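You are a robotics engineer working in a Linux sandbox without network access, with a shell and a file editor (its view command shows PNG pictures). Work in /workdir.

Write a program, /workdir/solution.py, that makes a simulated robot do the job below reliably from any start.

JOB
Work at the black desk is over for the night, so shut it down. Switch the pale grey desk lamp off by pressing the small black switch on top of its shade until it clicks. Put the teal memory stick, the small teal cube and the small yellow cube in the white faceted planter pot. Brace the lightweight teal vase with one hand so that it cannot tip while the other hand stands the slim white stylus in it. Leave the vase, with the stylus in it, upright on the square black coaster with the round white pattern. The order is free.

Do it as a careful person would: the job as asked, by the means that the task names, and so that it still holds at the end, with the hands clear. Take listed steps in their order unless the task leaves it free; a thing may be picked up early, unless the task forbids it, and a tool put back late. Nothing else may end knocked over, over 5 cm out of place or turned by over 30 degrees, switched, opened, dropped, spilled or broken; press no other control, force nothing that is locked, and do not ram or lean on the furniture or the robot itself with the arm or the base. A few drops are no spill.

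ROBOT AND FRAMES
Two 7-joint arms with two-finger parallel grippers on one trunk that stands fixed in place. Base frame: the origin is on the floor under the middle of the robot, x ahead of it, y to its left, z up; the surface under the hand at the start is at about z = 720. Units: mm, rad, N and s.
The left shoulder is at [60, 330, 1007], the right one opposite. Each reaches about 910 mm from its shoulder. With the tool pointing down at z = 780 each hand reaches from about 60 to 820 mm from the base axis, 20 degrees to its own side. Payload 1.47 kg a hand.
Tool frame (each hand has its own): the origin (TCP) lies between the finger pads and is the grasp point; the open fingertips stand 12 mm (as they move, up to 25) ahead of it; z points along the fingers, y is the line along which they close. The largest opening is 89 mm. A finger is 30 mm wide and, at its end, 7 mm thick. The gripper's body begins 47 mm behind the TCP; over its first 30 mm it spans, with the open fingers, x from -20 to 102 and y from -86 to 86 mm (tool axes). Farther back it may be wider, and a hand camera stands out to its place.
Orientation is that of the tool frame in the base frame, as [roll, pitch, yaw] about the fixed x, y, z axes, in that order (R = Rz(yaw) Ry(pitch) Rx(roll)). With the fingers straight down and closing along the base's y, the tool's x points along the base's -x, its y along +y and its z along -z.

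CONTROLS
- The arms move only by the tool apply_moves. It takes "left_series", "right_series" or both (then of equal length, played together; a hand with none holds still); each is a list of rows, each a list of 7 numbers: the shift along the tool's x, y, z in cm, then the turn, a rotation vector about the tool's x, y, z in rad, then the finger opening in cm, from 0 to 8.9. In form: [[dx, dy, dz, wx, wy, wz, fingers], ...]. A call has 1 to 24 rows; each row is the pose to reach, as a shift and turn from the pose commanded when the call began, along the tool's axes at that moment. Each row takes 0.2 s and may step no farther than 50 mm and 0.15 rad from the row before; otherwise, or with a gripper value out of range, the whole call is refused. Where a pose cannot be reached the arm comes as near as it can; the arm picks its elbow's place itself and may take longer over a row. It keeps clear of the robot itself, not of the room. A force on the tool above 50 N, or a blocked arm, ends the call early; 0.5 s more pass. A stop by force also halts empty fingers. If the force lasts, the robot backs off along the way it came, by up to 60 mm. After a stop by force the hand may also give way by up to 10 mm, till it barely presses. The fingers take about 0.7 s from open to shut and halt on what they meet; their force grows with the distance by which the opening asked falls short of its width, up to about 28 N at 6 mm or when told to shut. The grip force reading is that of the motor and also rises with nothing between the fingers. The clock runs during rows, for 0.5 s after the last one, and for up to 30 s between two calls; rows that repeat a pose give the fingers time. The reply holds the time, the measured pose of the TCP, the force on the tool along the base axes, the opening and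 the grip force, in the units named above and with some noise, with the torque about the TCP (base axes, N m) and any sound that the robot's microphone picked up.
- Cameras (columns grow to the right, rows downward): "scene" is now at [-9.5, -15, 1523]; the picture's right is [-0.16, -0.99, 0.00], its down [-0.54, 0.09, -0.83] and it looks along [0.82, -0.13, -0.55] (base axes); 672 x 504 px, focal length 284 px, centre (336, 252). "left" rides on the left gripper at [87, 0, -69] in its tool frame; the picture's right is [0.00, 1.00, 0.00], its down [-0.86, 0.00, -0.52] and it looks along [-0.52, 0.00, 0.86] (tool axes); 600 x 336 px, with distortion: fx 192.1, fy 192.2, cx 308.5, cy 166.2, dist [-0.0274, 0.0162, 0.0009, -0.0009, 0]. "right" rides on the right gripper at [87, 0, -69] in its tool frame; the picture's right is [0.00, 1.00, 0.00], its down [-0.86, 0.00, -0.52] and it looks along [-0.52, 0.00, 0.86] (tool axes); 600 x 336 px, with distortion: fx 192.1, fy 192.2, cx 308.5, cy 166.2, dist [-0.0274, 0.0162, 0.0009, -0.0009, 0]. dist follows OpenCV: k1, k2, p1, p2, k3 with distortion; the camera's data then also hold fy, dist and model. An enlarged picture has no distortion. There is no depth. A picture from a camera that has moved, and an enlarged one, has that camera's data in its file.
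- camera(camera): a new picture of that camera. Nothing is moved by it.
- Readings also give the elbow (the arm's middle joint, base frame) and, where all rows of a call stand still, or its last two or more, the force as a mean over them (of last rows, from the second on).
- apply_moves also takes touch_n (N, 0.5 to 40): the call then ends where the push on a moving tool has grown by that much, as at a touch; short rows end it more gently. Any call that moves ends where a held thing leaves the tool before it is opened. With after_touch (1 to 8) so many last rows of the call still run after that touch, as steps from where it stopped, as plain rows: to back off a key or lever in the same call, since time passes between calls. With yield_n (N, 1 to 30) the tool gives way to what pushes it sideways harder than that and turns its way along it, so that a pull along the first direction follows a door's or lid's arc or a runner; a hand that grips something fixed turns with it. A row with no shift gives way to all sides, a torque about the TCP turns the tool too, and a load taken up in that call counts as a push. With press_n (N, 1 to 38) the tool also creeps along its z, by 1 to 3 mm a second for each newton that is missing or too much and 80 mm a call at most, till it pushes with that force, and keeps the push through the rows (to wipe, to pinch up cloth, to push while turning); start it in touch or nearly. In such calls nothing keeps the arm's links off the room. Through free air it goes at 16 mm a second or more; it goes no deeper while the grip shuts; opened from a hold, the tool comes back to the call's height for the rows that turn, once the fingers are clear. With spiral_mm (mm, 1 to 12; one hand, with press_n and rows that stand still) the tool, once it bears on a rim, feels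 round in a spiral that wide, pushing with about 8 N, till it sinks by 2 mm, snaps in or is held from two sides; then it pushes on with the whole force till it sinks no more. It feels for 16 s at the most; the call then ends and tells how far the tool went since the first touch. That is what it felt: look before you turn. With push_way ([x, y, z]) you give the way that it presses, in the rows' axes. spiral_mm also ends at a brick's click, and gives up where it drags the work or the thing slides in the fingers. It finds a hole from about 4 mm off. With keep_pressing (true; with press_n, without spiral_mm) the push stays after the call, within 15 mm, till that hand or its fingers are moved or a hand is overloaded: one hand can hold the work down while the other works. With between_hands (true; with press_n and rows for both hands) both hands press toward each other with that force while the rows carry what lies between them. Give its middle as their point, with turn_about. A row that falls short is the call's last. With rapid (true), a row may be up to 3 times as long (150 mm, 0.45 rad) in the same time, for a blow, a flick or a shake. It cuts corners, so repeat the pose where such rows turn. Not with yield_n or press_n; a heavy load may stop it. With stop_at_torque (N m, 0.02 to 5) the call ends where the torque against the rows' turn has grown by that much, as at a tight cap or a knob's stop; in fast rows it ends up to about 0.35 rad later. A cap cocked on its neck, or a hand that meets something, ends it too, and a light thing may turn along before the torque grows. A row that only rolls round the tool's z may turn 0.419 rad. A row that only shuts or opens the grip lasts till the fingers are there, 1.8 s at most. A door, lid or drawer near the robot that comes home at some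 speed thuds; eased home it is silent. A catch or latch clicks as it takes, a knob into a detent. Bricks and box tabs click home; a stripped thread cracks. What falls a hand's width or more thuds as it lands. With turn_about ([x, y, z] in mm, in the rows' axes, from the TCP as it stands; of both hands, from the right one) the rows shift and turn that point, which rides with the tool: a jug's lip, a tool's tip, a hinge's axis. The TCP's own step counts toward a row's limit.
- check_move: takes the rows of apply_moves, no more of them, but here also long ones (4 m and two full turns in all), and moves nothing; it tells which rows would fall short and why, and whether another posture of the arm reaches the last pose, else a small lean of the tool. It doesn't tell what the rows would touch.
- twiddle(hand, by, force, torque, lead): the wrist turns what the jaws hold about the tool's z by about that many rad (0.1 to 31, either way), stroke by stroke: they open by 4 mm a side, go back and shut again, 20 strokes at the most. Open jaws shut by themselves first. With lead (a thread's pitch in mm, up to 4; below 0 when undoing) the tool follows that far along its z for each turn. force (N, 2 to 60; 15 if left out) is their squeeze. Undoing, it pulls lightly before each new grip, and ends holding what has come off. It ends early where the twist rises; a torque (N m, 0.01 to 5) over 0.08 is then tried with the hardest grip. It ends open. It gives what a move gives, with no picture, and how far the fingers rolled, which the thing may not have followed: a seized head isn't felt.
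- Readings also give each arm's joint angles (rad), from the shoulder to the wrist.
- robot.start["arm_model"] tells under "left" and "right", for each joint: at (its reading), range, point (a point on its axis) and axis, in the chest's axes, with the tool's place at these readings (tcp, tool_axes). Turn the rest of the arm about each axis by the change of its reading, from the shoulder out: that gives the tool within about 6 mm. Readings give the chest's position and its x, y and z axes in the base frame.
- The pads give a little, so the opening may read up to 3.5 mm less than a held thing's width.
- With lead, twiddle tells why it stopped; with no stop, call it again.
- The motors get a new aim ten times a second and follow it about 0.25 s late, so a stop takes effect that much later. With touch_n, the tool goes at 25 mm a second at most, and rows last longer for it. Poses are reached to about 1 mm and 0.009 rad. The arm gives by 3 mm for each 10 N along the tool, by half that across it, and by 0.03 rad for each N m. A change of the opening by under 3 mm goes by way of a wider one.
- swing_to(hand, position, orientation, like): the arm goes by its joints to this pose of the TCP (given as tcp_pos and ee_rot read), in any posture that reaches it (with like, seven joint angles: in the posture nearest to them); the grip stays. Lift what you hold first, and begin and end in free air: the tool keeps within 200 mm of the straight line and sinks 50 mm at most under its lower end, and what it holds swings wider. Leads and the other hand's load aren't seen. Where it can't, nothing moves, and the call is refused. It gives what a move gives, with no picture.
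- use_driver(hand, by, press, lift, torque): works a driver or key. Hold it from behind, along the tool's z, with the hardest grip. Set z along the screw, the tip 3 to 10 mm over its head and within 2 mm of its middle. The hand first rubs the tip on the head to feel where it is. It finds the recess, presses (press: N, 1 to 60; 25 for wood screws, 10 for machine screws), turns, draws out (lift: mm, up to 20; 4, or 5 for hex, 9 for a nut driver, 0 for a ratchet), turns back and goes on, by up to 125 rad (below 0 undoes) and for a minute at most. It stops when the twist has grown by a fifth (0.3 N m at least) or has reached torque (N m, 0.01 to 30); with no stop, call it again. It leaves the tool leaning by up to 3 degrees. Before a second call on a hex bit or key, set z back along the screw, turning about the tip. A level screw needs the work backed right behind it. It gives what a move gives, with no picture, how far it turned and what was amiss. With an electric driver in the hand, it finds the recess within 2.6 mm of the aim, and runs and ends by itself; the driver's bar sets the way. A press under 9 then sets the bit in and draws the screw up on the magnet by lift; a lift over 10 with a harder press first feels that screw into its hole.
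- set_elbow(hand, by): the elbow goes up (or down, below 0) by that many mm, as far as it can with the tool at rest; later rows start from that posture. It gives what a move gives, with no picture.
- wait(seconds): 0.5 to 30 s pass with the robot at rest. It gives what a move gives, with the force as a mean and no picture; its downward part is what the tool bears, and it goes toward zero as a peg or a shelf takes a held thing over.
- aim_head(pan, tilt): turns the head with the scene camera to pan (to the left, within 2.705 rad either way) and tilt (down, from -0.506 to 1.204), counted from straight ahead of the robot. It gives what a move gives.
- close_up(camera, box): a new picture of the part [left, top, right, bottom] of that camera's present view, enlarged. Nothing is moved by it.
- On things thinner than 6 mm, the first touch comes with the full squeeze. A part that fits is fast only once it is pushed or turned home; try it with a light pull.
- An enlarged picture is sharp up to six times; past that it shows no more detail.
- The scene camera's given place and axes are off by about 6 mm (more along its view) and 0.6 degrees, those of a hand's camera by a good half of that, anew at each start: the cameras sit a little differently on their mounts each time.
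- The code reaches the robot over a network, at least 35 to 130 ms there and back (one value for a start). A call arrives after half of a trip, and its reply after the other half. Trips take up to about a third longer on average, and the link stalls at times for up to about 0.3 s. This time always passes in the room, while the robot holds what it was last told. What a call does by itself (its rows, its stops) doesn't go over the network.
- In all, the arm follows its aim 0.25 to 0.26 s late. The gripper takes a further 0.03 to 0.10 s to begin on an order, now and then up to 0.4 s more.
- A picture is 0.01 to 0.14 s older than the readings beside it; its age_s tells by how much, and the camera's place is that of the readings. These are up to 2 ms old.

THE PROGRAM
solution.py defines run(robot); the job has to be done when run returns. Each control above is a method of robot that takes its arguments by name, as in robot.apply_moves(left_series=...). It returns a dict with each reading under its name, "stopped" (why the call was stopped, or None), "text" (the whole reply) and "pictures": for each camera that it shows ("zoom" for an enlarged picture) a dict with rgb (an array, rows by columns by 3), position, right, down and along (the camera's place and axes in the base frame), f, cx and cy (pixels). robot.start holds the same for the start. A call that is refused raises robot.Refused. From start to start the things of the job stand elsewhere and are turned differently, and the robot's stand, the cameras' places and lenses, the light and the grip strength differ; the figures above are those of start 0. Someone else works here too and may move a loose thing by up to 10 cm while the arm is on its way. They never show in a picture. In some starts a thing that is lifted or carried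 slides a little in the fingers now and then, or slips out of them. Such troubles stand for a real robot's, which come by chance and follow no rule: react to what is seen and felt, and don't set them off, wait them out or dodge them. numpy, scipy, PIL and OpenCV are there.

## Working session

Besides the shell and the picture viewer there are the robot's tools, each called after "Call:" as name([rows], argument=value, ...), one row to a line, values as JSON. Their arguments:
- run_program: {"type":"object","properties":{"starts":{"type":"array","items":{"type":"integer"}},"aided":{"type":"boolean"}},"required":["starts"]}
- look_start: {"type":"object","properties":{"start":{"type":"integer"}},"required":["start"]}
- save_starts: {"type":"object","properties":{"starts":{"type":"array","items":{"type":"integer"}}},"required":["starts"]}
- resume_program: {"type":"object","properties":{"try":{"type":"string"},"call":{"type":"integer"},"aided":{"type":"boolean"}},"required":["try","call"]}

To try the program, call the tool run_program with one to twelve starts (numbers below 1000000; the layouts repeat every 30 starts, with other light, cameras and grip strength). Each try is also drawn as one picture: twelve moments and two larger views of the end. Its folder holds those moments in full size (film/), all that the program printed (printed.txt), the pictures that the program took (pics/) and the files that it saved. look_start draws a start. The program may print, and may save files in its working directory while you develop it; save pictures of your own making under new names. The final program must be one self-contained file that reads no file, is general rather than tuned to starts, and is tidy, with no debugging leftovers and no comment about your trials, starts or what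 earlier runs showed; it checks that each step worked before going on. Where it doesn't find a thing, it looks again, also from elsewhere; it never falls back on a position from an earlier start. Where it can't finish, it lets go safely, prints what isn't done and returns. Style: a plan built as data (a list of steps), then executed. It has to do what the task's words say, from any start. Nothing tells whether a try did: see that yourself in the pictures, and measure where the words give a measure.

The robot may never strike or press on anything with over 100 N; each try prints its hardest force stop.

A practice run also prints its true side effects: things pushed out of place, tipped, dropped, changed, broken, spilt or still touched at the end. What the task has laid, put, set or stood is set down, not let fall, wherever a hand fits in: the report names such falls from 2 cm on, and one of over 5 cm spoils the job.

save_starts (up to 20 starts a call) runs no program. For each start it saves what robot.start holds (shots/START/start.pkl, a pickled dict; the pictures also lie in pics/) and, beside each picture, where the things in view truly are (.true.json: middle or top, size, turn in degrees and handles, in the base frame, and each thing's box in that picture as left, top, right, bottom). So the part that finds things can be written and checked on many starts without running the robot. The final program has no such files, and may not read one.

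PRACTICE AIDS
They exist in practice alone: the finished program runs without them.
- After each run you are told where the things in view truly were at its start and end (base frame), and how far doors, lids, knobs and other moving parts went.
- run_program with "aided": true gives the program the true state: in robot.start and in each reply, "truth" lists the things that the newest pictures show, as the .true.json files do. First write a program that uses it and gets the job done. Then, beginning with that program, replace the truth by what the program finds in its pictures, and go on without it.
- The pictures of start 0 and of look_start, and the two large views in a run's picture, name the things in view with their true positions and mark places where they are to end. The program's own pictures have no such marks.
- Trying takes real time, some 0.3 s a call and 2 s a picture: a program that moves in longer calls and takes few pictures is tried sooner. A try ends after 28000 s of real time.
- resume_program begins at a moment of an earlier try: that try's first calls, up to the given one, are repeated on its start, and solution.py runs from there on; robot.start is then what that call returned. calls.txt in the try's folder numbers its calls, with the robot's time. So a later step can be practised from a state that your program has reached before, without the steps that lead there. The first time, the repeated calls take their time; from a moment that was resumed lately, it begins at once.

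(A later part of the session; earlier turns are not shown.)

Call:
run_program(starts=[241,244,247,250,254,255,256,257,259,260,262,269])

```text
start 241: the program ran to its end; ended at 325 s after 150 calls; force stops 0; side effects: none; picture: runs/030_start241/film.png
truly, at the start (base frame, mm): memory stick middle [410.0, 7.0, 724.0], turned -169.0 degrees; printed planter middle [493.0, -87.0, 752.0], turned 86.0 degrees; test cube middle [296.0, 39.0, 731.0], turned 56.0 degrees; test cube middle [273.0, -181.0, 731.0], turned 144.0 degrees; printed vase middle [405.0, -209.0, 780.0], turned 83.0 degrees; stylus middle [296.0, -44.0, 724.0], turned -171.0 degrees; coaster middle [590.0, -160.0, 722.0], turned -90.0 degrees; nozzle box middle [348.0, -525.0, 1074.0], turned -86.0 degrees; masking tape roll middle [475.0, -565.0, 1080.0], turned -90.0 degrees; laptop middle [603.0, 206.0, 949.0], turned -102.0 degrees; laptop lid middle [708.0, 184.0, 1131.0], turned to 113.0 degrees (shut 0.0, open 130.0); filament printer print head middle [709.0, -545.0, 1331.0], slid to 0.2 (shut 0.0, open 200.0)
truly, at the end (base frame, mm): memory stick middle [487.0, -90.0, 772.0], turned 140.0 degrees; printed planter middle [490.0, -89.0, 752.0], turned 89.0 degrees; test cube middle [489.0, -90.0, 757.0], turned 128.0 degrees; printed vase middle [589.0, -158.0, 784.0], turned 145.0 degrees; stylus middle [586.0, -153.0, 811.0], turned 128.0 degrees; coaster middle [590.0, -160.0, 722.0], turned -90.0 degrees; nozzle box middle [348.0, -525.0, 1074.0], turned -86.0 degrees; masking tape roll middle [475.0, -565.0, 1080.0], turned -90.0 degrees; laptop middle [603.0, 206.0, 949.0], turned -102.0 degrees; mouse middle [412.0, 261.0, 745.0], turned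 -104.0 degrees; magnet clip middle [562.0, 312.0, 818.0], turned -102.0 degrees; mouse pad middle [400.0, 213.0, 721.0], turned -101.0 degrees; magnet clip middle [524.0, 133.0, 818.0], turned -102.0 degrees; snack wrapper middle [360.0, 520.0, 723.0]; desk up button middle [226.0, -214.0, 688.0], slid to -0.0 (shut 0.0, open 2.0); desk down button middle [226.0, -192.0, 688.0], slid to -0.0 (shut 0.0, open 2.0)
truly, parts that move: laptop lid turns from 0 (shut) to 130 (open) degrees: 113 at the start, 113 to 113 on the way, 113 at the end; filament printer print head slides from 0 (shut) to 200 (open) mm: 0.2 at the start, 0.2 to 0.2 on the way, 0.2 at the end; desk lamp head turns from -25 (shut) to 30 (open) degrees: 28 at the start, 28 to 28 on the way, 28 at the end; desk lamp switch slides from 0 (shut) to 2 (open) mm: -0 at the start, -0 to 1.5 on the way, -0 at the end; desk lamp arm turns from -40 (shut) to 10 (open) degrees: -25 at the start, -25.2 to -25 on the way, -25.2 at the end; powered speaker volume dial turns from 0 (shut) to 210 (open) degrees: 0 at the start, 0 to 0 on the way, 0 at the end; desk down button slides from 0 (shut) to 2 (open) mm: -0 at the start, -0 to -0 on the way, -0 at the end; desk up button slides from 0 (shut) to 2 (open) mm: -0 at the start, -0 to -0 on the way, -0 at the end
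The desk is shut down.

start 244: the program ran to its end; ended at 306 s after 133 calls; force stops 0; side effects: none; picture: runs/030_start244/film.png
truly, at the start (base frame, mm): memory stick middle [314.0, -79.0, 724.0], turned -63.0 degrees; printed planter middle [563.0, -40.0, 752.0], turned -78.0 degrees; test cube middle [311.0, 88.0, 731.0], turned -170.0 degrees; test cube middle [599.0, 47.0, 731.0], turned -21.0 degrees; printed vase middle [467.0, -217.0, 780.0], turned -17.0 degrees; stylus middle [412.0, -65.0, 724.0], turned 92.0 degrees; coaster middle [672.0, 3.0, 722.0], turned 175.0 degrees; nozzle box middle [398.0, -475.0, 1074.0], turned -86.0 degrees; masking tape roll middle [525.0, -515.0, 1080.0], turned -90.0 degrees; laptop middle [653.0, 256.0, 949.0], turned -102.0 degrees
truly, at the end (base frame, mm): memory stick middle [561.0, -38.0, 750.0], turned -50.0 degrees; printed planter middle [561.0, -39.0, 752.0], turned -77.0 degrees; test cube middle [599.0, 47.0, 731.0], turned -21.0 degrees; printed vase middle [676.0, 6.0, 784.0], turned 65.0 degrees; stylus middle [676.0, 3.0, 811.0], turned -79.0 degrees; coaster middle [672.0, 3.0, 722.0], turned 175.0 degrees; nozzle box middle [398.0, -475.0, 1074.0], turned -86.0 degrees; masking tape roll middle [525.0, -515.0, 1080.0], turned -90.0 degrees; mouse middle [462.0, 311.0, 745.0], turned -104.0 degrees; laptop middle [653.0, 256.0, 949.0], turned -102.0 degrees; mouse pad middle [450.0, 263.0, 721.0], turned -101.0 degrees; magnet clip middle [612.0, 362.0, 818.0], turned -102.0 degrees; magnet clip middle [574.0, 183.0, 818.0], turned -102.0 degrees; snack wrapper middle [410.0, 570.0, 723.0]; laptop stand middle [673.0, 252.0, 869.0], turned -102.0 degrees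; laptop lid middle [758.0, 234.0, 1131.0], turned to 113.0 degrees (shut 0.0, open 130.0)
truly, parts that move: desk lamp head turns from -25 (shut) to 30 (open) degrees: 28 at the start, 28 to 28.1 on the way, 28.1 at the end; filament printer print head slides from 0 (shut) to 200 (open) mm: 0.2 at the start, 0.2 to 0.2 on the way, 0.2 at the end; desk lamp arm turns from -40 (shut) to 10 (open) degrees: -25 at the start, -25.1 to -25 on the way, -25.1 at the end; desk lamp switch slides from 0 (shut) to 2 (open) mm: -0 at the start, -0 to 1.4 on the way, -0 at the end; desk down button slides from 0 (shut) to 2 (open) mm: -0 at the start, -0 to -0 on the way, -0 at the end; desk up button slides from 0 (shut) to 2 (open) mm: -0 at the start, -0 to -0 on the way, -0 at the end; powered speaker volume dial turns from 0 (shut) to 210 (open) degrees: 0 at the start, 0 to 0 on the way, 0 at the end; game console power button slides from 0 (shut) to 2 (open) mm: -0 at the start, -0 to -0 on the way, -0 at the end
Setback: the right hand has no room to take the yellow cube.
Setback: the right hand has no room to take the yellow cube.
Setback: the right hand has no room to take the yellow cube.
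Setback: the right hand has no room to take the yellow cube.
Setback: the right hand has no room to take the yellow cube.
Setback: the right hand has no room to take the yellow cube.
Setback: the right hand has no room to take the yellow cube.
Setback: the right hand has no room to take the yellow cube.
Setback: the right hand has no room to take the yellow cube.
Not done: put the yellow cube in the planter.

start 247: the program ran to its end; ended at 262 s after 122 calls; force stops 0; side effects: none; picture: runs/030_start247/film.png
truly, at the start (base frame, mm): memory stick middle [348.0, -22.0, 724.0], turned -22.0 degrees; printed planter middle [489.0, -149.0, 752.0], turned -162.0 degrees; test cube middle [355.0, -93.0, 731.0], turned -28.0 degrees; test cube middle [293.0, 71.0, 731.0], turned -56.0 degrees; printed vase middle [392.0, -244.0, 780.0], turned -124.0 degrees; stylus middle [450.0, 32.0, 724.0], turned 94.0 degrees; coaster middle [634.0, -33.0, 722.0], turned 170.0 degrees; nozzle box middle [398.0, -475.0, 1074.0], turned -86.0 degrees; masking tape roll middle [525.0, -515.0, 1080.0], turned -90.0 degrees; laptop middle [653.0, 256.0, 949.0], turned -102.0 degrees
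truly, at the end (base frame, mm): memory stick middle [489.0, -152.0, 772.0], turned -140.0 degrees; printed planter middle [488.0, -151.0, 752.0], turned -163.0 degrees; test cube middle [490.0, -151.0, 757.0], turned -59.0 degrees; printed vase middle [639.0, -32.0, 784.0], turned -26.0 degrees; stylus middle [641.0, -38.0, 811.0], turned 131.0 degrees; coaster middle [634.0, -33.0, 722.0], turned 170.0 degrees; nozzle box middle [398.0, -475.0, 1074.0], turned -86.0 degrees; masking tape roll middle [525.0, -515.0, 1080.0], turned -90.0 degrees; mouse middle [462.0, 311.0, 745.0], turned -104.0 degrees; laptop middle [653.0, 256.0, 949.0], turned -102.0 degrees; mouse pad middle [450.0, 263.0, 721.0], turned -101.0 degrees; magnet clip middle [574.0, 183.0, 818.0], turned -102.0 degrees; magnet clip middle [612.0, 362.0, 818.0], turned -102.0 degrees; desk up button middle [276.0, -164.0, 688.0], slid to -0.0 (shut 0.0, open 2.0); desk down button middle [276.0, -142.0, 688.0], slid to -0.0 (shut 0.0, open 2.0); snack wrapper middle [410.0, 570.0, 723.0]
truly, parts that move: desk lamp head turns from -25 (shut) to 30 (open) degrees: 28 at the start, 28 to 28 on the way, 28 at the end; filament printer print head slides from 0 (shut) to 200 (open) mm: 0.2 at the start, 0.2 to 0.2 on the way, 0.2 at the end; desk lamp arm turns from -40 (shut) to 10 (open) degrees: -25 at the start, -25 to -25 on the way, -25 at the end; desk lamp switch slides from 0 (shut) to 2 (open) mm: -0 at the start, -0 to 1.4 on the way, -0 at the end; desk down button slides from 0 (shut) to 2 (open) mm: -0 at the start, -0 to -0 on the way, -0 at the end; desk up button slides from 0 (shut) to 2 (open) mm: -0 at the start, -0 to -0 on the way, -0 at the end; powered speaker volume dial turns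 from 0 (shut) to 210 (open) degrees: 0 at the start, 0 to 0 on the way, 0 at the end; game console power button slides from 0 (shut) to 2 (open) mm: -0 at the start, -0 to -0 on the way, -0 at the end
The desk is shut down.

start 250: the program ran to its end; ended at 283 s after 136 calls; force stops 0; side effects: none; picture: runs/030_start250/film.png
truly, at the start (base frame, mm): memory stick middle [312.0, 47.0, 724.0], turned -84.0 degrees; printed planter middle [475.0, -61.0, 752.0], turned 86.0 degrees; test cube middle [350.0, 11.0, 731.0], turned -109.0 degrees; test cube middle [308.0, -133.0, 731.0], turned 4.0 degrees; printed vase middle [567.0, -289.0, 780.0], turned -18.0 degrees; stylus middle [394.0, -105.0, 724.0], turned 98.0 degrees; coaster middle [640.0, -160.0, 722.0], turned -90.0 degrees; nozzle box middle [398.0, -525.0, 1074.0], turned -86.0 degrees; masking tape roll middle [525.0, -565.0, 1080.0], turned -90.0 degrees; laptop middle [653.0, 206.0, 949.0], turned -102.0 degrees
truly, at the end (base frame, mm): memory stick middle [472.0, -61.0, 772.0], turned -50.0 degrees; printed planter middle [475.0, -61.0, 752.0], turned 86.0 degrees; test cube middle [475.0, -61.0, 757.0], turned 51.0 degrees; printed vase middle [643.0, -159.0, 784.0], turned 22.0 degrees; stylus middle [639.0, -163.0, 811.0], turned -133.0 degrees; coaster middle [640.0, -160.0, 722.0], turned -90.0 degrees; nozzle box middle [398.0, -525.0, 1074.0], turned -86.0 degrees; masking tape roll middle [525.0, -565.0, 1080.0], turned -90.0 degrees; desk up button middle [276.0, -214.0, 688.0], slid to -0.0 (shut 0.0, open 2.0); desk down button middle [276.0, -192.0, 688.0], slid to -0.0 (shut 0.0, open 2.0); laptop middle [653.0, 206.0, 949.0], turned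 -102.0 degrees
truly, parts that move: desk lamp head turns from -25 (shut) to 30 (open) degrees: 28 at the start, 28 to 28.2 on the way, 28.2 at the end; filament printer print head slides from 0 (shut) to 200 (open) mm: 0.2 at the start, 0.2 to 0.2 on the way, 0.2 at the end; desk lamp switch slides from 0 (shut) to 2 (open) mm: -0 at the start, -0 to 1.1 on the way, -0 at the end; desk lamp arm turns from -40 (shut) to 10 (open) degrees: -25 at the start, -25 to -24.9 on the way, -24.9 at the end; desk down button slides from 0 (shut) to 2 (open) mm: -0 at the start, -0 to -0 on the way, -0 at the end; desk up button slides from 0 (shut) to 2 (open) mm: -0 at the start, -0 to -0 on the way, -0 at the end; powered speaker volume dial turns from 0 (shut) to 210 (open) degrees: 0 at the start, 0 to 0 on the way, 0 at the end; game console power button slides from 0 (shut) to 2 (open) mm: -0 at the start, -0 to -0 on the way, -0 at the end
The desk is shut down.

start 254: the program ran to its end; ended at 277 s after 129 calls; force stops 0; side effects: none; picture: runs/030_start254/film.png
truly, at the start (base frame, mm): memory stick middle [405.0, -336.0, 724.0], turned -171.0 degrees; printed planter middle [578.0, -301.0, 752.0], turned -167.0 degrees; test cube middle [432.0, -247.0, 731.0], turned -88.0 degrees; test cube middle [314.0, -96.0, 731.0], turned 65.0 degrees; printed vase middle [471.0, -443.0, 780.0], turned -14.0 degrees; stylus middle [344.0, -490.0, 724.0], turned -67.0 degrees; coaster middle [640.0, -410.0, 722.0], turned -90.0 degrees
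truly, at the end (base frame, mm): memory stick middle [580.0, -300.0, 772.0], turned 180.0 degrees; printed planter middle [578.0, -301.0, 752.0], turned -167.0 degrees; test cube middle [572.0, -297.0, 757.0], turned 60.0 degrees; printed vase middle [641.0, -407.0, 784.0], turned -9.0 degrees; stylus middle [647.0, -407.0, 811.0], turned 178.0 degrees; coaster middle [640.0, -410.0, 722.0], turned -90.0 degrees; snack wrapper middle [410.0, 270.0, 723.0]; banana middle [417.0, 496.0, 738.0]
truly, parts that move: desk lamp head turns from -25 (shut) to 30 (open) degrees: 28 at the start, 28 to 28 on the way, 28 at the end; filament printer print head slides from 0 (shut) to 200 (open) mm: 0.2 at the start, 0.2 to 0.2 on the way, 0.2 at the end; desk lamp switch slides from 0 (shut) to 2 (open) mm: -0 at the start, -0 to 1.4 on the way, -0 at the end; desk lamp arm turns from -40 (shut) to 10 (open) degrees: -25 at the start, -25.1 to -25 on the way, -25.1 at the end; desk down button slides from 0 (shut) to 2 (open) mm: -0 at the start, -0 to -0 on the way, -0 at the end; powered speaker volume dial turns from 0 (shut) to 210 (open) degrees: 0 at the start, 0 to 0 on the way, 0 at the end; laptop power button slides from 0 (shut) to 2 (open) mm: -0 at the start, -0 to -0 on the way, -0 at the end; game console power button slides from 0 (shut) to 2 (open) mm: -0 at the start, -0 to -0 on the way, -0 at the end
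Setback: the fingers came down on something beside the yellow cube.
The desk is shut down.

start 255: the program ran to its end; ended at 297 s after 141 calls; force stops 0; side effects: none; picture: runs/030_start255/film.png
truly, at the start (base frame, mm): memory stick middle [366.0, 49.0, 724.0], turned 150.0 degrees; printed planter middle [528.0, -75.0, 752.0], turned -17.0 degrees; test cube middle [323.0, 2.0, 731.0], turned -29.0 degrees; test cube middle [292.0, -48.0, 731.0], turned -7.0 degrees; printed vase middle [471.0, -288.0, 780.0], turned 21.0 degrees; stylus middle [348.0, -192.0, 724.0], turned -122.0 degrees; coaster middle [611.0, -243.0, 722.0], turned 86.0 degrees; nozzle box middle [398.0, -525.0, 1074.0], turned -86.0 degrees; masking tape roll middle [525.0, -565.0, 1080.0], turned -90.0 degrees; laptop middle [653.0, 206.0, 949.0], turned -102.0 degrees
truly, at the end (base frame, mm): memory stick middle [529.0, -74.0, 772.0], turned -170.0 degrees; printed planter middle [528.0, -75.0, 752.0], turned -17.0 degrees; test cube middle [529.0, -74.0, 757.0], turned -40.0 degrees; printed vase middle [612.0, -244.0, 784.0], turned 62.0 degrees; stylus middle [615.0, -249.0, 811.0], turned -61.0 degrees; coaster middle [611.0, -243.0, 722.0], turned 86.0 degrees; nozzle box middle [398.0, -525.0, 1074.0], turned -86.0 degrees; masking tape roll middle [525.0, -565.0, 1080.0], turned -90.0 degrees; mouse middle [462.0, 261.0, 745.0], turned -104.0 degrees; laptop middle [653.0, 206.0, 949.0], turned -102.0 degrees; magnet clip middle [612.0, 312.0, 818.0], turned -102.0 degrees; mouse pad middle [450.0, 213.0, 721.0], turned -101.0 degrees; desk up button middle [276.0, -214.0, 688.0], slid to -0.0 (shut 0.0, open 2.0); snack wrapper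 middle [410.0, 520.0, 723.0]; magnet clip middle [574.0, 133.0, 818.0], turned -102.0 degrees; desk down button middle [276.0, -192.0, 688.0], slid to -0.0 (shut 0.0, open 2.0)
truly, parts that move: desk lamp head turns from -25 (shut) to 30 (open) degrees: 28 at the start, 28 to 28.1 on the way, 28.1 at the end; filament printer print head slides from 0 (shut) to 200 (open) mm: 0.2 at the start, 0.2 to 0.2 on the way, 0.2 at the end; desk lamp arm turns from -40 (shut) to 10 (open) degrees: -25 at the start, -25 to -25 on the way, -25 at the end; desk lamp switch slides from 0 (shut) to 2 (open) mm: -0 at the start, -0 to 1.3 on the way, -0 at the end; powered speaker volume dial turns from 0 (shut) to 210 (open) degrees: 0 at the start, 0 to 0 on the way, 0 at the end; desk down button slides from 0 (shut) to 2 (open) mm: -0 at the start, -0 to -0 on the way, -0 at the end; desk up button slides from 0 (shut) to 2 (open) mm: -0 at the start, -0 to -0 on the way, -0 at the end; game console power button slides from 0 (shut) to 2 (open) mm: -0 at the start, -0 to -0 on the way, -0 at the end
The desk is shut down.

start 256: the program ran to its end; ended at 330 s after 150 calls; force stops 0; side effects: none; picture: runs/030_start256/film.png
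truly, at the start (base frame, mm): memory stick middle [393.0, -138.0, 724.0], turned 78.0 degrees; printed planter middle [561.0, -48.0, 752.0], turned -129.0 degrees; test cube middle [461.0, -108.0, 731.0], turned 113.0 degrees; test cube middle [463.0, 55.0, 731.0], turned 120.0 degrees; printed vase middle [621.0, -274.0, 780.0], turned 68.0 degrees; stylus middle [416.0, -295.0, 724.0], turned 155.0 degrees; coaster middle [640.0, -160.0, 722.0], turned -90.0 degrees; nozzle box middle [398.0, -525.0, 1074.0], turned -86.0 degrees; masking tape roll middle [525.0, -565.0, 1080.0], turned -90.0 degrees; laptop middle [653.0, 206.0, 949.0], turned -102.0 degrees
truly, at the end (base frame, mm): memory stick middle [555.0, -57.0, 750.0], turned 79.0 degrees; printed planter middle [561.0, -48.0, 752.0], turned -129.0 degrees; test cube middle [563.0, -35.0, 757.0], turned 169.0 degrees; printed vase middle [642.0, -158.0, 784.0], turned 69.0 degrees; stylus middle [648.0, -160.0, 811.0], turned 154.0 degrees; coaster middle [640.0, -160.0, 722.0], turned -90.0 degrees; nozzle box middle [398.0, -525.0, 1074.0], turned -86.0 degrees; masking tape roll middle [525.0, -565.0, 1080.0], turned -90.0 degrees; mouse middle [462.0, 261.0, 745.0], turned -104.0 degrees; laptop middle [653.0, 206.0, 949.0], turned -102.0 degrees; magnet clip middle [612.0, 312.0, 818.0], turned -102.0 degrees; mouse pad middle [450.0, 213.0, 721.0], turned -101.0 degrees; desk up button middle [276.0, -214.0, 688.0], slid to -0.0 (shut 0.0, open 2.0); snack wrapper middle [410.0, 520.0, 723.0]; magnet clip middle [574.0, 133.0, 818.0], turned -102.0 degrees; desk down button middle [276.0, -192.0, 688.0], slid to -0.0 (shut 0.0, open 2.0)
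truly, parts that move: desk lamp head turns from -25 (shut) to 30 (open) degrees: 28 at the start, 28 to 28 on the way, 28 at the end; filament printer print head slides from 0 (shut) to 200 (open) mm: 0.2 at the start, 0.2 to 0.2 on the way, 0.2 at the end; desk lamp arm turns from -40 (shut) to 10 (open) degrees: -25 at the start, -25.2 to -25 on the way, -25.2 at the end; desk lamp switch slides from 0 (shut) to 2 (open) mm: -0 at the start, -0 to 1.5 on the way, -0 at the end; desk down button slides from 0 (shut) to 2 (open) mm: -0 at the start, -0 to -0 on the way, -0 at the end; desk up button slides from 0 (shut) to 2 (open) mm: -0 at the start, -0 to -0 on the way, -0 at the end; powered speaker volume dial turns from 0 (shut) to 210 (open) degrees: 0 at the start, 0 to 0 on the way, 0 at the end; game console power button slides from 0 (shut) to 2 (open) mm: -0 at the start, -0 to -0 on the way, -0 at the end
Setback: the vase slides in the fingers.
The desk is shut down.

start 257: the program ran to its end; ended at 326 s after 151 calls; force stops 0; side effects: none; picture: runs/030_start257/film.png
truly, at the start (base frame, mm): memory stick middle [439.0, -76.0, 724.0], turned -170.0 degrees; printed planter middle [437.0, -9.0, 752.0], turned -102.0 degrees; test cube middle [342.0, 91.0, 731.0], turned -26.0 degrees; test cube middle [622.0, -17.0, 731.0], turned -99.0 degrees; printed vase middle [482.0, -176.0, 780.0], turned -109.0 degrees; stylus middle [339.0, -89.0, 724.0], turned 109.0 degrees; coaster middle [698.0, 8.0, 722.0], turned -90.0 degrees; nozzle box middle [398.0, -475.0, 1074.0], turned -86.0 degrees; masking tape roll middle [525.0, -515.0, 1080.0], turned -90.0 degrees; laptop middle [653.0, 256.0, 949.0], turned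 -102.0 degrees
truly, at the end (base frame, mm): memory stick middle [437.0, -9.0, 772.0], turned -109.0 degrees; printed planter middle [437.0, -9.0, 752.0], turned -102.0 degrees; test cube middle [437.0, -8.0, 735.0], turned 20.0 degrees; test cube middle [440.0, -8.0, 757.0], turned -50.0 degrees; printed vase middle [700.0, 14.0, 784.0], turned -86.0 degrees; stylus middle [698.0, 11.0, 811.0], turned 77.0 degrees; coaster middle [698.0, 8.0, 722.0], turned -90.0 degrees; nozzle box middle [398.0, -475.0, 1074.0], turned -86.0 degrees; masking tape roll middle [525.0, -515.0, 1080.0], turned -90.0 degrees; mouse middle [462.0, 311.0, 745.0], turned -104.0 degrees; laptop middle [653.0, 256.0, 949.0], turned -102.0 degrees; mouse pad middle [450.0, 263.0, 721.0], turned -101.0 degrees; magnet clip middle [612.0, 362.0, 818.0], turned -102.0 degrees; magnet clip middle [574.0, 183.0, 818.0], turned -102.0 degrees; snack wrapper middle [410.0, 570.0, 723.0]; laptop stand middle [673.0, 252.0, 869.0], turned -102.0 degrees
truly, parts that move: desk lamp head turns from -25 (shut) to 30 (open) degrees: 28 at the start, 28 to 28.1 on the way, 28.1 at the end; filament printer print head slides from 0 (shut) to 200 (open) mm: 0.2 at the start, 0.2 to 0.2 on the way, 0.2 at the end; desk lamp arm turns from -40 (shut) to 10 (open) degrees: -25 at the start, -25 to -24.5 on the way, -24.5 at the end; desk lamp switch slides from 0 (shut) to 2 (open) mm: -0 at the start, -0 to 1.3 on the way, -0 at the end; powered speaker volume dial turns from 0 (shut) to 210 (open) degrees: 0 at the start, 0 to 0 on the way, 0 at the end; desk down button slides from 0 (shut) to 2 (open) mm: -0 at the start, -0 to -0 on the way, -0 at the end; desk up button slides from 0 (shut) to 2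 (open) mm: -0 at the start, -0 to -0 on the way, -0 at the end; game console power button slides from 0 (shut) to 2 (open) mm: -0 at the start, -0 to -0 on the way, -0 at the end
The desk is shut down.

start 259: the program ran to its end; ended at 310 s after 139 calls; force stops 0; side effects: none; picture: runs/030_start259/film.png
truly, at the start (base frame, mm): memory stick middle [390.0, 66.0, 724.0], turned 43.0 degrees; printed planter middle [465.0, -21.0, 752.0], turned 79.0 degrees; test cube middle [335.0, 86.0, 731.0], turned -75.0 degrees; test cube middle [542.0, -24.0, 731.0], turned 104.0 degrees; printed vase middle [516.0, -174.0, 780.0], turned -16.0 degrees; stylus middle [374.0, -63.0, 724.0], turned -75.0 degrees; coaster middle [643.0, -65.0, 722.0], turned -93.0 degrees; nozzle box middle [398.0, -475.0, 1074.0], turned -86.0 degrees; masking tape roll middle [525.0, -515.0, 1080.0], turned -90.0 degrees; laptop middle [653.0, 256.0, 949.0], turned -102.0 degrees
truly, at the end (base frame, mm): memory stick middle [464.0, -23.0, 772.0], turned 129.0 degrees; printed planter middle [465.0, -21.0, 752.0], turned 79.0 degrees; test cube middle [463.0, -21.0, 757.0], turned -10.0 degrees; printed vase middle [642.0, -66.0, 784.0], turned -77.0 degrees; stylus middle [638.0, -70.0, 811.0], turned -137.0 degrees; coaster middle [643.0, -65.0, 722.0], turned -93.0 degrees; nozzle box middle [398.0, -475.0, 1074.0], turned -86.0 degrees; mouse middle [462.0, 311.0, 745.0], turned -104.0 degrees; laptop middle [653.0, 256.0, 949.0], turned -102.0 degrees; mouse pad middle [450.0, 263.0, 721.0], turned -101.0 degrees; magnet clip middle [612.0, 362.0, 818.0], turned -102.0 degrees; magnet clip middle [574.0, 183.0, 818.0], turned -102.0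 degrees; masking tape roll middle [525.0, -515.0, 1080.0], turned -90.0 degrees; printed jug middle [407.0, -800.0, 1165.0], turned -90.0 degrees; snack wrapper middle [410.0, 570.0, 723.0]; laptop stand middle [673.0, 252.0, 869.0], turned -102.0 degrees
truly, parts that move: desk lamp head turns from -25 (shut) to 30 (open) degrees: 28 at the start, 28 to 28.2 on the way, 28.2 at the end; filament printer print head slides from 0 (shut) to 200 (open) mm: 0.2 at the start, 0.2 to 0.2 on the way, 0.2 at the end; desk lamp arm turns from -40 (shut) to 10 (open) degrees: -25 at the start, -25.1 to -25 on the way, -25.1 at the end; desk lamp switch slides from 0 (shut) to 2 (open) mm: -0 at the start, -0 to 1.4 on the way, -0 at the end; desk down button slides from 0 (shut) to 2 (open) mm: -0 at the start, -0 to -0 on the way, -0 at the end; desk up button slides from 0 (shut) to 2 (open) mm: -0 at the start, -0 to -0 on the way, -0 at the end; powered speaker volume dial turns from 0 (shut) to 210 (open) degrees: 0 at the start, 0 to 0 on the way, 0 at the end; game console power button slides from 0 (shut) to 2 (open) mm: -0 at the start, -0 to -0 on the way, -0 at the end
The desk is shut down.

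start 260: the program ran to its end; ended at 319 s after 151 calls; force stops 0; side effects: none; picture: runs/030_start260/film.png
truly, at the start (base frame, mm): memory stick middle [247.0, -15.0, 724.0], turned 161.0 degrees; printed planter middle [405.0, -69.0, 752.0], turned -91.0 degrees; test cube middle [374.0, 11.0, 731.0], turned -13.0 degrees; test cube middle [385.0, -213.0, 731.0], turned -42.0 degrees; printed vase middle [477.0, -309.0, 780.0], turned -85.0 degrees; stylus middle [315.0, -156.0, 724.0], turned 176.0 degrees; coaster middle [536.0, -115.0, 722.0], turned -5.0 degrees; nozzle box middle [348.0, -525.0, 1074.0], turned -86.0 degrees; masking tape roll middle [475.0, -565.0, 1080.0], turned -90.0 degrees; laptop middle [603.0, 206.0, 949.0], turned -102.0 degrees; laptop lid middle [708.0, 184.0, 1131.0], turned to 113.0 degrees (shut 0.0, open 130.0); filament printer print head middle [709.0, -545.0, 1331.0], slid to 0.2 (shut 0.0, open 200.0)
truly, at the end (base frame, mm): memory stick middle [405.0, -69.0, 772.0], turned 130.0 degrees; printed planter middle [405.0, -69.0, 752.0], turned -90.0 degrees; test cube middle [404.0, -69.0, 757.0], turned -20.0 degrees; printed vase middle [536.0, -112.0, 784.0], turned -25.0 degrees; stylus middle [542.0, -112.0, 811.0], turned -1.0 degrees; coaster middle [536.0, -115.0, 722.0], turned -5.0 degrees; nozzle box middle [348.0, -525.0, 1074.0], turned -86.0 degrees; masking tape roll middle [475.0, -565.0, 1080.0], turned -90.0 degrees; laptop middle [603.0, 206.0, 949.0], turned -102.0 degrees; magnet clip middle [562.0, 312.0, 818.0], turned -102.0 degrees; mouse middle [412.0, 261.0, 745.0], turned -104.0 degrees; mouse pad middle [400.0, 213.0, 721.0], turned -101.0 degrees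; magnet clip middle [524.0, 133.0, 818.0], turned -102.0 degrees; snack wrapper middle [360.0, 520.0, 723.0]; desk up button middle [226.0, -214.0, 688.0], slid to -0.0 (shut 0.0, open 2.0); desk down button middle [226.0, -192.0, 688.0], slid to -0.0 (shut 0.0, open 2.0)
truly, parts that move: laptop lid turns from 0 (shut) to 130 (open) degrees: 113 at the start, 113 to 113 on the way, 113 at the end; filament printer print head slides from 0 (shut) to 200 (open) mm: 0.2 at the start, 0.2 to 0.2 on the way, 0.2 at the end; desk lamp head turns from -25 (shut) to 30 (open) degrees: 28 at the start, 28 to 28.2 on the way, 28.2 at the end; desk lamp switch slides from 0 (shut) to 2 (open) mm: -0 at the start, -0 to 1.5 on the way, -0 at the end; desk lamp arm turns from -40 (shut) to 10 (open) degrees: -25 at the start, -25.1 to -25 on the way, -25.1 at the end; powered speaker volume dial turns from 0 (shut) to 210 (open) degrees: 0 at the start, 0 to 0 on the way, 0 at the end; desk down button slides from 0 (shut) to 2 (open) mm: -0 at the start, -0 to -0 on the way, -0 at the end; desk up button slides from 0 (shut) to 2 (open) mm: -0 at the start, -0 to -0 on the way, -0 at the end
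The desk is shut down.

start 262: the program ran to its end; ended at 281 s after 134 calls; force stops 0; side effects: none; picture: runs/030_start262/film.png
truly, at the start (base frame, mm): memory stick middle [382.0, -222.0, 724.0], turned -2.0 degrees; printed planter middle [585.0, -146.0, 752.0], turned -154.0 degrees; test cube middle [269.0, -219.0, 731.0], turned 26.0 degrees; test cube middle [519.0, -275.0, 731.0], turned 126.0 degrees; printed vase middle [406.0, -316.0, 780.0], turned -59.0 degrees; stylus middle [330.0, -134.0, 724.0], turned 159.0 degrees; coaster middle [590.0, -260.0, 722.0], turned -90.0 degrees; nozzle box middle [348.0, -625.0, 1074.0], turned -86.0 degrees; masking tape roll middle [475.0, -665.0, 1080.0], turned -90.0 degrees; desk lamp head middle [748.0, -269.0, 1303.0], turned to 28.0 degrees (shut -25.0, open 30.0)
truly, at the end (base frame, mm): memory stick middle [591.0, -142.0, 750.0], turned 51.0 degrees; printed planter middle [585.0, -148.0, 752.0], turned -153.0 degrees; test cube middle [597.0, -155.0, 735.0], turned 65.0 degrees; printed vase middle [591.0, -263.0, 784.0], turned 21.0 degrees; stylus middle [594.0, -259.0, 811.0], turned -126.0 degrees; coaster middle [590.0, -260.0, 722.0], turned -90.0 degrees; nozzle box middle [348.0, -625.0, 1074.0], turned -86.0 degrees; masking tape roll middle [475.0, -665.0, 1080.0], turned -90.0 degrees; desk lamp head middle [748.0, -274.0, 1302.0], turned to 29.4 degrees (shut -25.0, open 30.0)
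truly, parts that move: desk lamp head turns from -25 (shut) to 30 (open) degrees: 28 at the start, 28 to 29.4 on the way, 29.4 at the end; desk lamp switch slides from 0 (shut) to 2 (open) mm: -0 at the start, -0 to 1.2 on the way, -0 at the end; desk lamp arm turns from -40 (shut) to 10 (open) degrees: -25 at the start, -25 to -24.2 on the way, -24.2 at the end; filament printer print head slides from 0 (shut) to 200 (open) mm: 0.2 at the start, 0.2 to 0.2 on the way, 0.2 at the end; desk down button slides from 0 (shut) to 2 (open) mm: -0 at the start, -0 to -0 on the way, -0 at the end; desk up button slides from 0 (shut) to 2 (open) mm: -0 at the start, -0 to -0 on the way, -0 at the end; powered speaker volume dial turns from 0 (shut) to 210 (open) degrees: 0 at the start, 0 to 0 on the way, 0 at the end; game console power button slides from 0 (shut) to 2 (open) mm: -0 at the start, -0 to -0 on the way, -0 at the end
The desk is shut down.

start 269: the program ran to its end; ended at 270 s after 123 calls; force stops 0; side effects: none; picture: runs/030_start269/film.png
truly, at the start (base frame, mm): memory stick middle [495.0, -168.0, 724.0], turned -31.0 degrees; printed planter middle [517.0, -364.0, 752.0], turned -170.0 degrees; test cube middle [406.0, -226.0, 731.0], turned -8.0 degrees; test cube middle [496.0, -470.0, 731.0], turned -54.0 degrees; printed vase middle [368.0, -441.0, 780.0], turned 130.0 degrees; stylus middle [377.0, -344.0, 724.0], turned -135.0 degrees; coaster middle [650.0, -445.0, 722.0], turned -130.0 degrees; masking tape roll middle [219.0, -735.0, 1080.0], turned -135.0 degrees; nozzle box middle [158.0, -617.0, 1074.0], turned -131.0 degrees; filament printer power button middle [140.0, -890.0, 1089.0], slid to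 -0.0 (shut 0.0, open 2.0); filament printer heat button middle [101.0, -946.0, 1103.0], slid to -0.0 (shut 0.0, open 2.0); filament printer print head middle [399.0, -887.0, 1331.0], slid to 0.2 (shut 0.0, open 200.0); filament printer bed middle [283.0, -990.0, 1138.0], slid to 0.0 (shut -70.0, open 50.0); filament printer load button middle [73.0, -974.0, 1103.0], slid to -0.0 (shut 0.0, open 2.0); filament printer gantry arm middle [302.0, -1041.0, 1334.0], slid to -0.1 (shut -115.0, open 50.0); filament printer middle [219.0, -1050.0, 1257.0], turned -135.0 degrees
truly, at the end (base frame, mm): memory stick middle [518.0, -364.0, 772.0], turned -70.0 degrees; printed planter middle [517.0, -364.0, 752.0], turned -170.0 degrees; test cube middle [518.0, -362.0, 735.0], turned -29.0 degrees; test cube middle [518.0, -362.0, 757.0], turned -20.0 degrees; printed vase middle [652.0, -445.0, 784.0], turned -149.0 degrees; stylus middle [657.0, -444.0, 811.0], turned -172.0 degrees; coaster middle [650.0, -445.0, 722.0], turned -130.0 degrees
truly, parts that move: filament printer power button slides from 0 (shut) to 2 (open) mm: -0 at the start, -0 to -0 on the way, -0 at the end; filament printer heat button slides from 0 (shut) to 2 (open) mm: -0 at the start, -0 to -0 on the way, -0 at the end; filament printer print head slides from 0 (shut) to 200 (open) mm: 0.2 at the start, 0.2 to 0.2 on the way, 0.2 at the end; filament printer bed slides from -70 (shut) to 50 (open) mm: 0 at the start, 0 to 0 on the way, 0 at the end; filament printer load button slides from 0 (shut) to 2 (open) mm: -0 at the start, -0 to -0 on the way, -0 at the end; filament printer gantry arm slides from -115 (shut) to 50 (open) mm: -0.1 at the start, -0.1 to -0.1 on the way, -0.1 at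 the end; desk lamp head turns from -25 (shut) to 30 (open) degrees: 28 at the start, 28 to 28 on the way, 28 at the end; desk lamp arm turns from -40 (shut) to 10 (open) degrees: -25 at the start, -25.1 to -25 on the way, -25.1 at the end
The desk is shut down.
```

View /workdir/runs/030_start244/film.png

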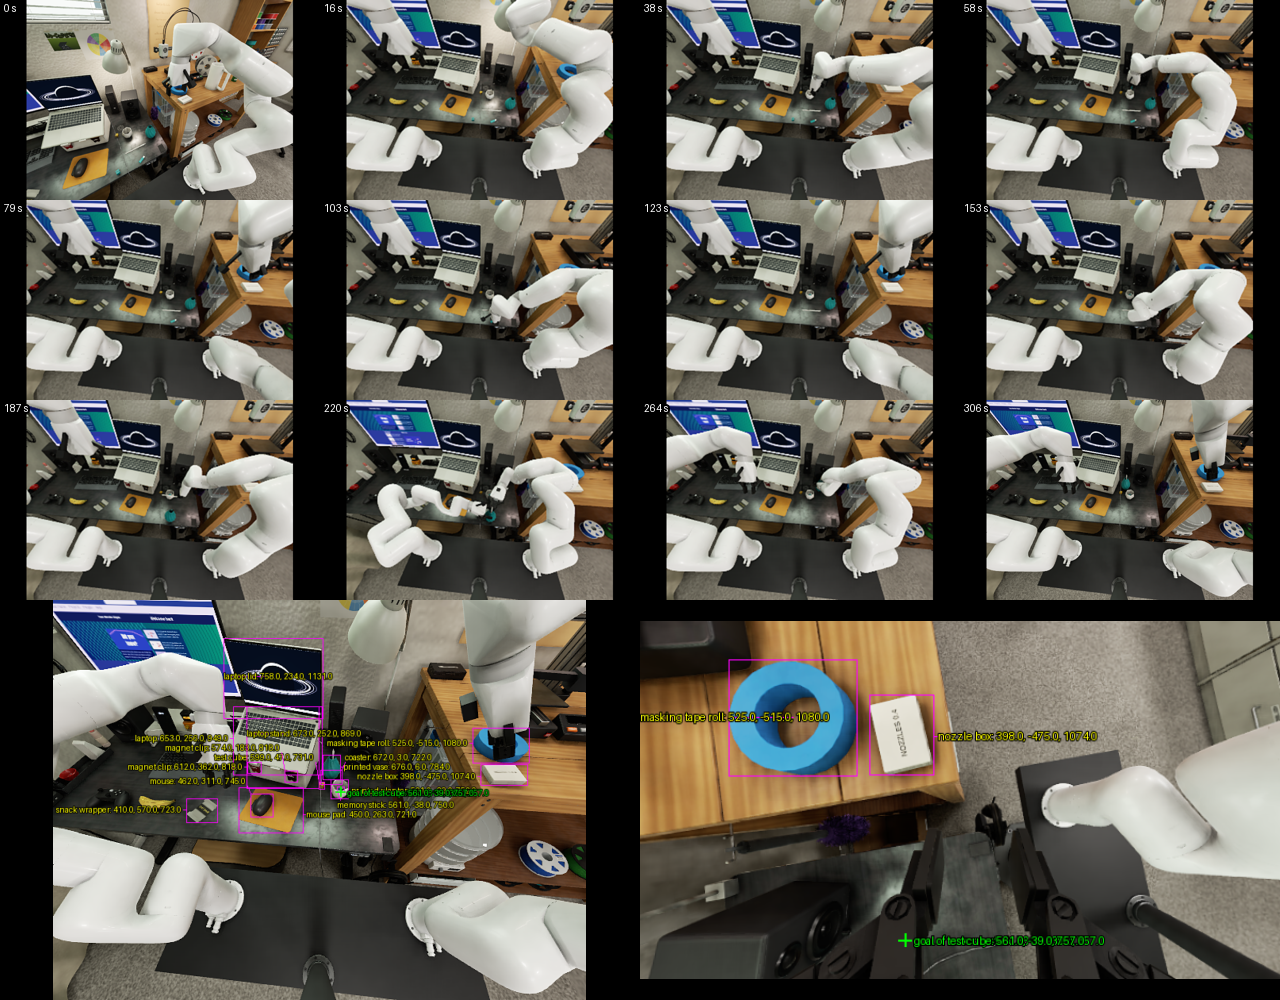

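```bash
cd /workdir && cp -r src /tmp/src_030 && cp solution.py /tmp/solution_030.py && wc -l src/* && ls dev && ls runs | tail -30 && cat src/70_plan.py
```

```text
   164 src/10_geometry.py
   234 src/20_arm.py
   143 src/25_route.py
    80 src/30_room.py
    79 src/40_view.py
   218 src/45_finding.py
   133 src/50_body.py
   259 src/55_watcher.py
   683 src/60_skills.py
    55 src/70_plan.py
  2048 total
c4.py
cc2.py
data.py
fake.py
hand.py
k0.py
k1.py
lg.sh
links.py
mkres.py
near.py
o30.py
offline.py
p1.py
p2.py
p3.py
p4.py
p5.py
p6.py
p7.py
p_cmp.py
p_log.py
p_res.py
p_truth.py
pics.py
post.py
sub.py
util.py
v1.py
v2.py
v3.py
v4.py
v5.py
w1.py
w10.py
w11.py
w12.py
w13.py
w2.py
w3.py
w4.py
w5.py
w6.py
w7.py
w8.py
w9.py
why.py
026_start194
026_start195
026_start196
026_start201
027_start185
028_start185
029_start203
029_start205
029_start206
029_start207
029_start208
029_start209
029_start215
029_start217
029_start218
029_start222
029_start225
029_start226
030_start241
030_start244
030_start247
030_start250
030_start254
030_start255
030_start256
030_start257
030_start259
030_start260
030_start262
030_start269


# ---------------------------------------------------------------- the plan

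# Each step: its words, the skill and what it is given, and how to tell that the step is done.
Step = namedtuple("Step", "words skill arguments done")
LOOK_OVER = Step("take the hands clear and look the desk over", "take_stock", (), lambda worker: worker.at_rest)
PLAN = [
    Step("switch the lamp off", "switch_lamp_off", (), lambda worker: worker.lamp_off),
    Step("find the things on the desk", "get_bearings", (), lambda worker: worker.head_aligned),
    Step("put the teal cube in the planter", "stow", ("teal cube",), lambda worker: "teal cube" in worker.stowed),
    LOOK_OVER,
    Step("put the yellow cube in the planter", "stow", ("yellow cube",), lambda worker: "yellow cube" in worker.stowed),
    LOOK_OVER,
    Step("put the memory stick in the planter", "stow", ("memory stick",), lambda worker: "memory stick" in worker.stowed),
    LOOK_OVER,
    Step("stand the stylus in the braced vase", "stand_stylus", (), lambda worker: "stylus" in worker.stowed),
    LOOK_OVER,
    Step("leave the vase on the coaster", "put_vase_on_coaster", (), Worker.vase_on_coaster),
    LOOK_OVER,
]
ROUNDS, GOES_AT_A_STEP = 3, 3


def attempt(action, *arguments):
    """Runs the action, and gives the setback that it met, if any."""
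    try:
        action(*arguments)
    except Setback as setback:
        print(f"Setback: {setback}.")
        return setback
    return None


def carry_out(worker, step):
    """Has a few goes at a step. Where room is short, the hand may push the hanging lead a little farther aside."""
    worker.lead_give = LEAD_GIVE
    for _ in range(GOES_AT_A_STEP):
        if step.done(worker):
            return
        setback = attempt(getattr(worker, step.skill), *step.arguments)
        if isinstance(setback, NoRoom):
            worker.lead_give += LEAD_GIVE
        for _ in range(GOES_AT_A_STEP):
            setback = setback and attempt(worker.recover)


def run(robot):
    worker = Worker(robot)
    if not attempt(worker.get_ready):
        for _ in range(ROUNDS):
            for step in PLAN:
                carry_out(worker, step)
    left_over = [step.words for step in dict.fromkeys(PLAN) if not step.done(worker)]
    print("Not done: " + "; ".join(left_over) + "." if left_over else "The desk is shut down.")
```

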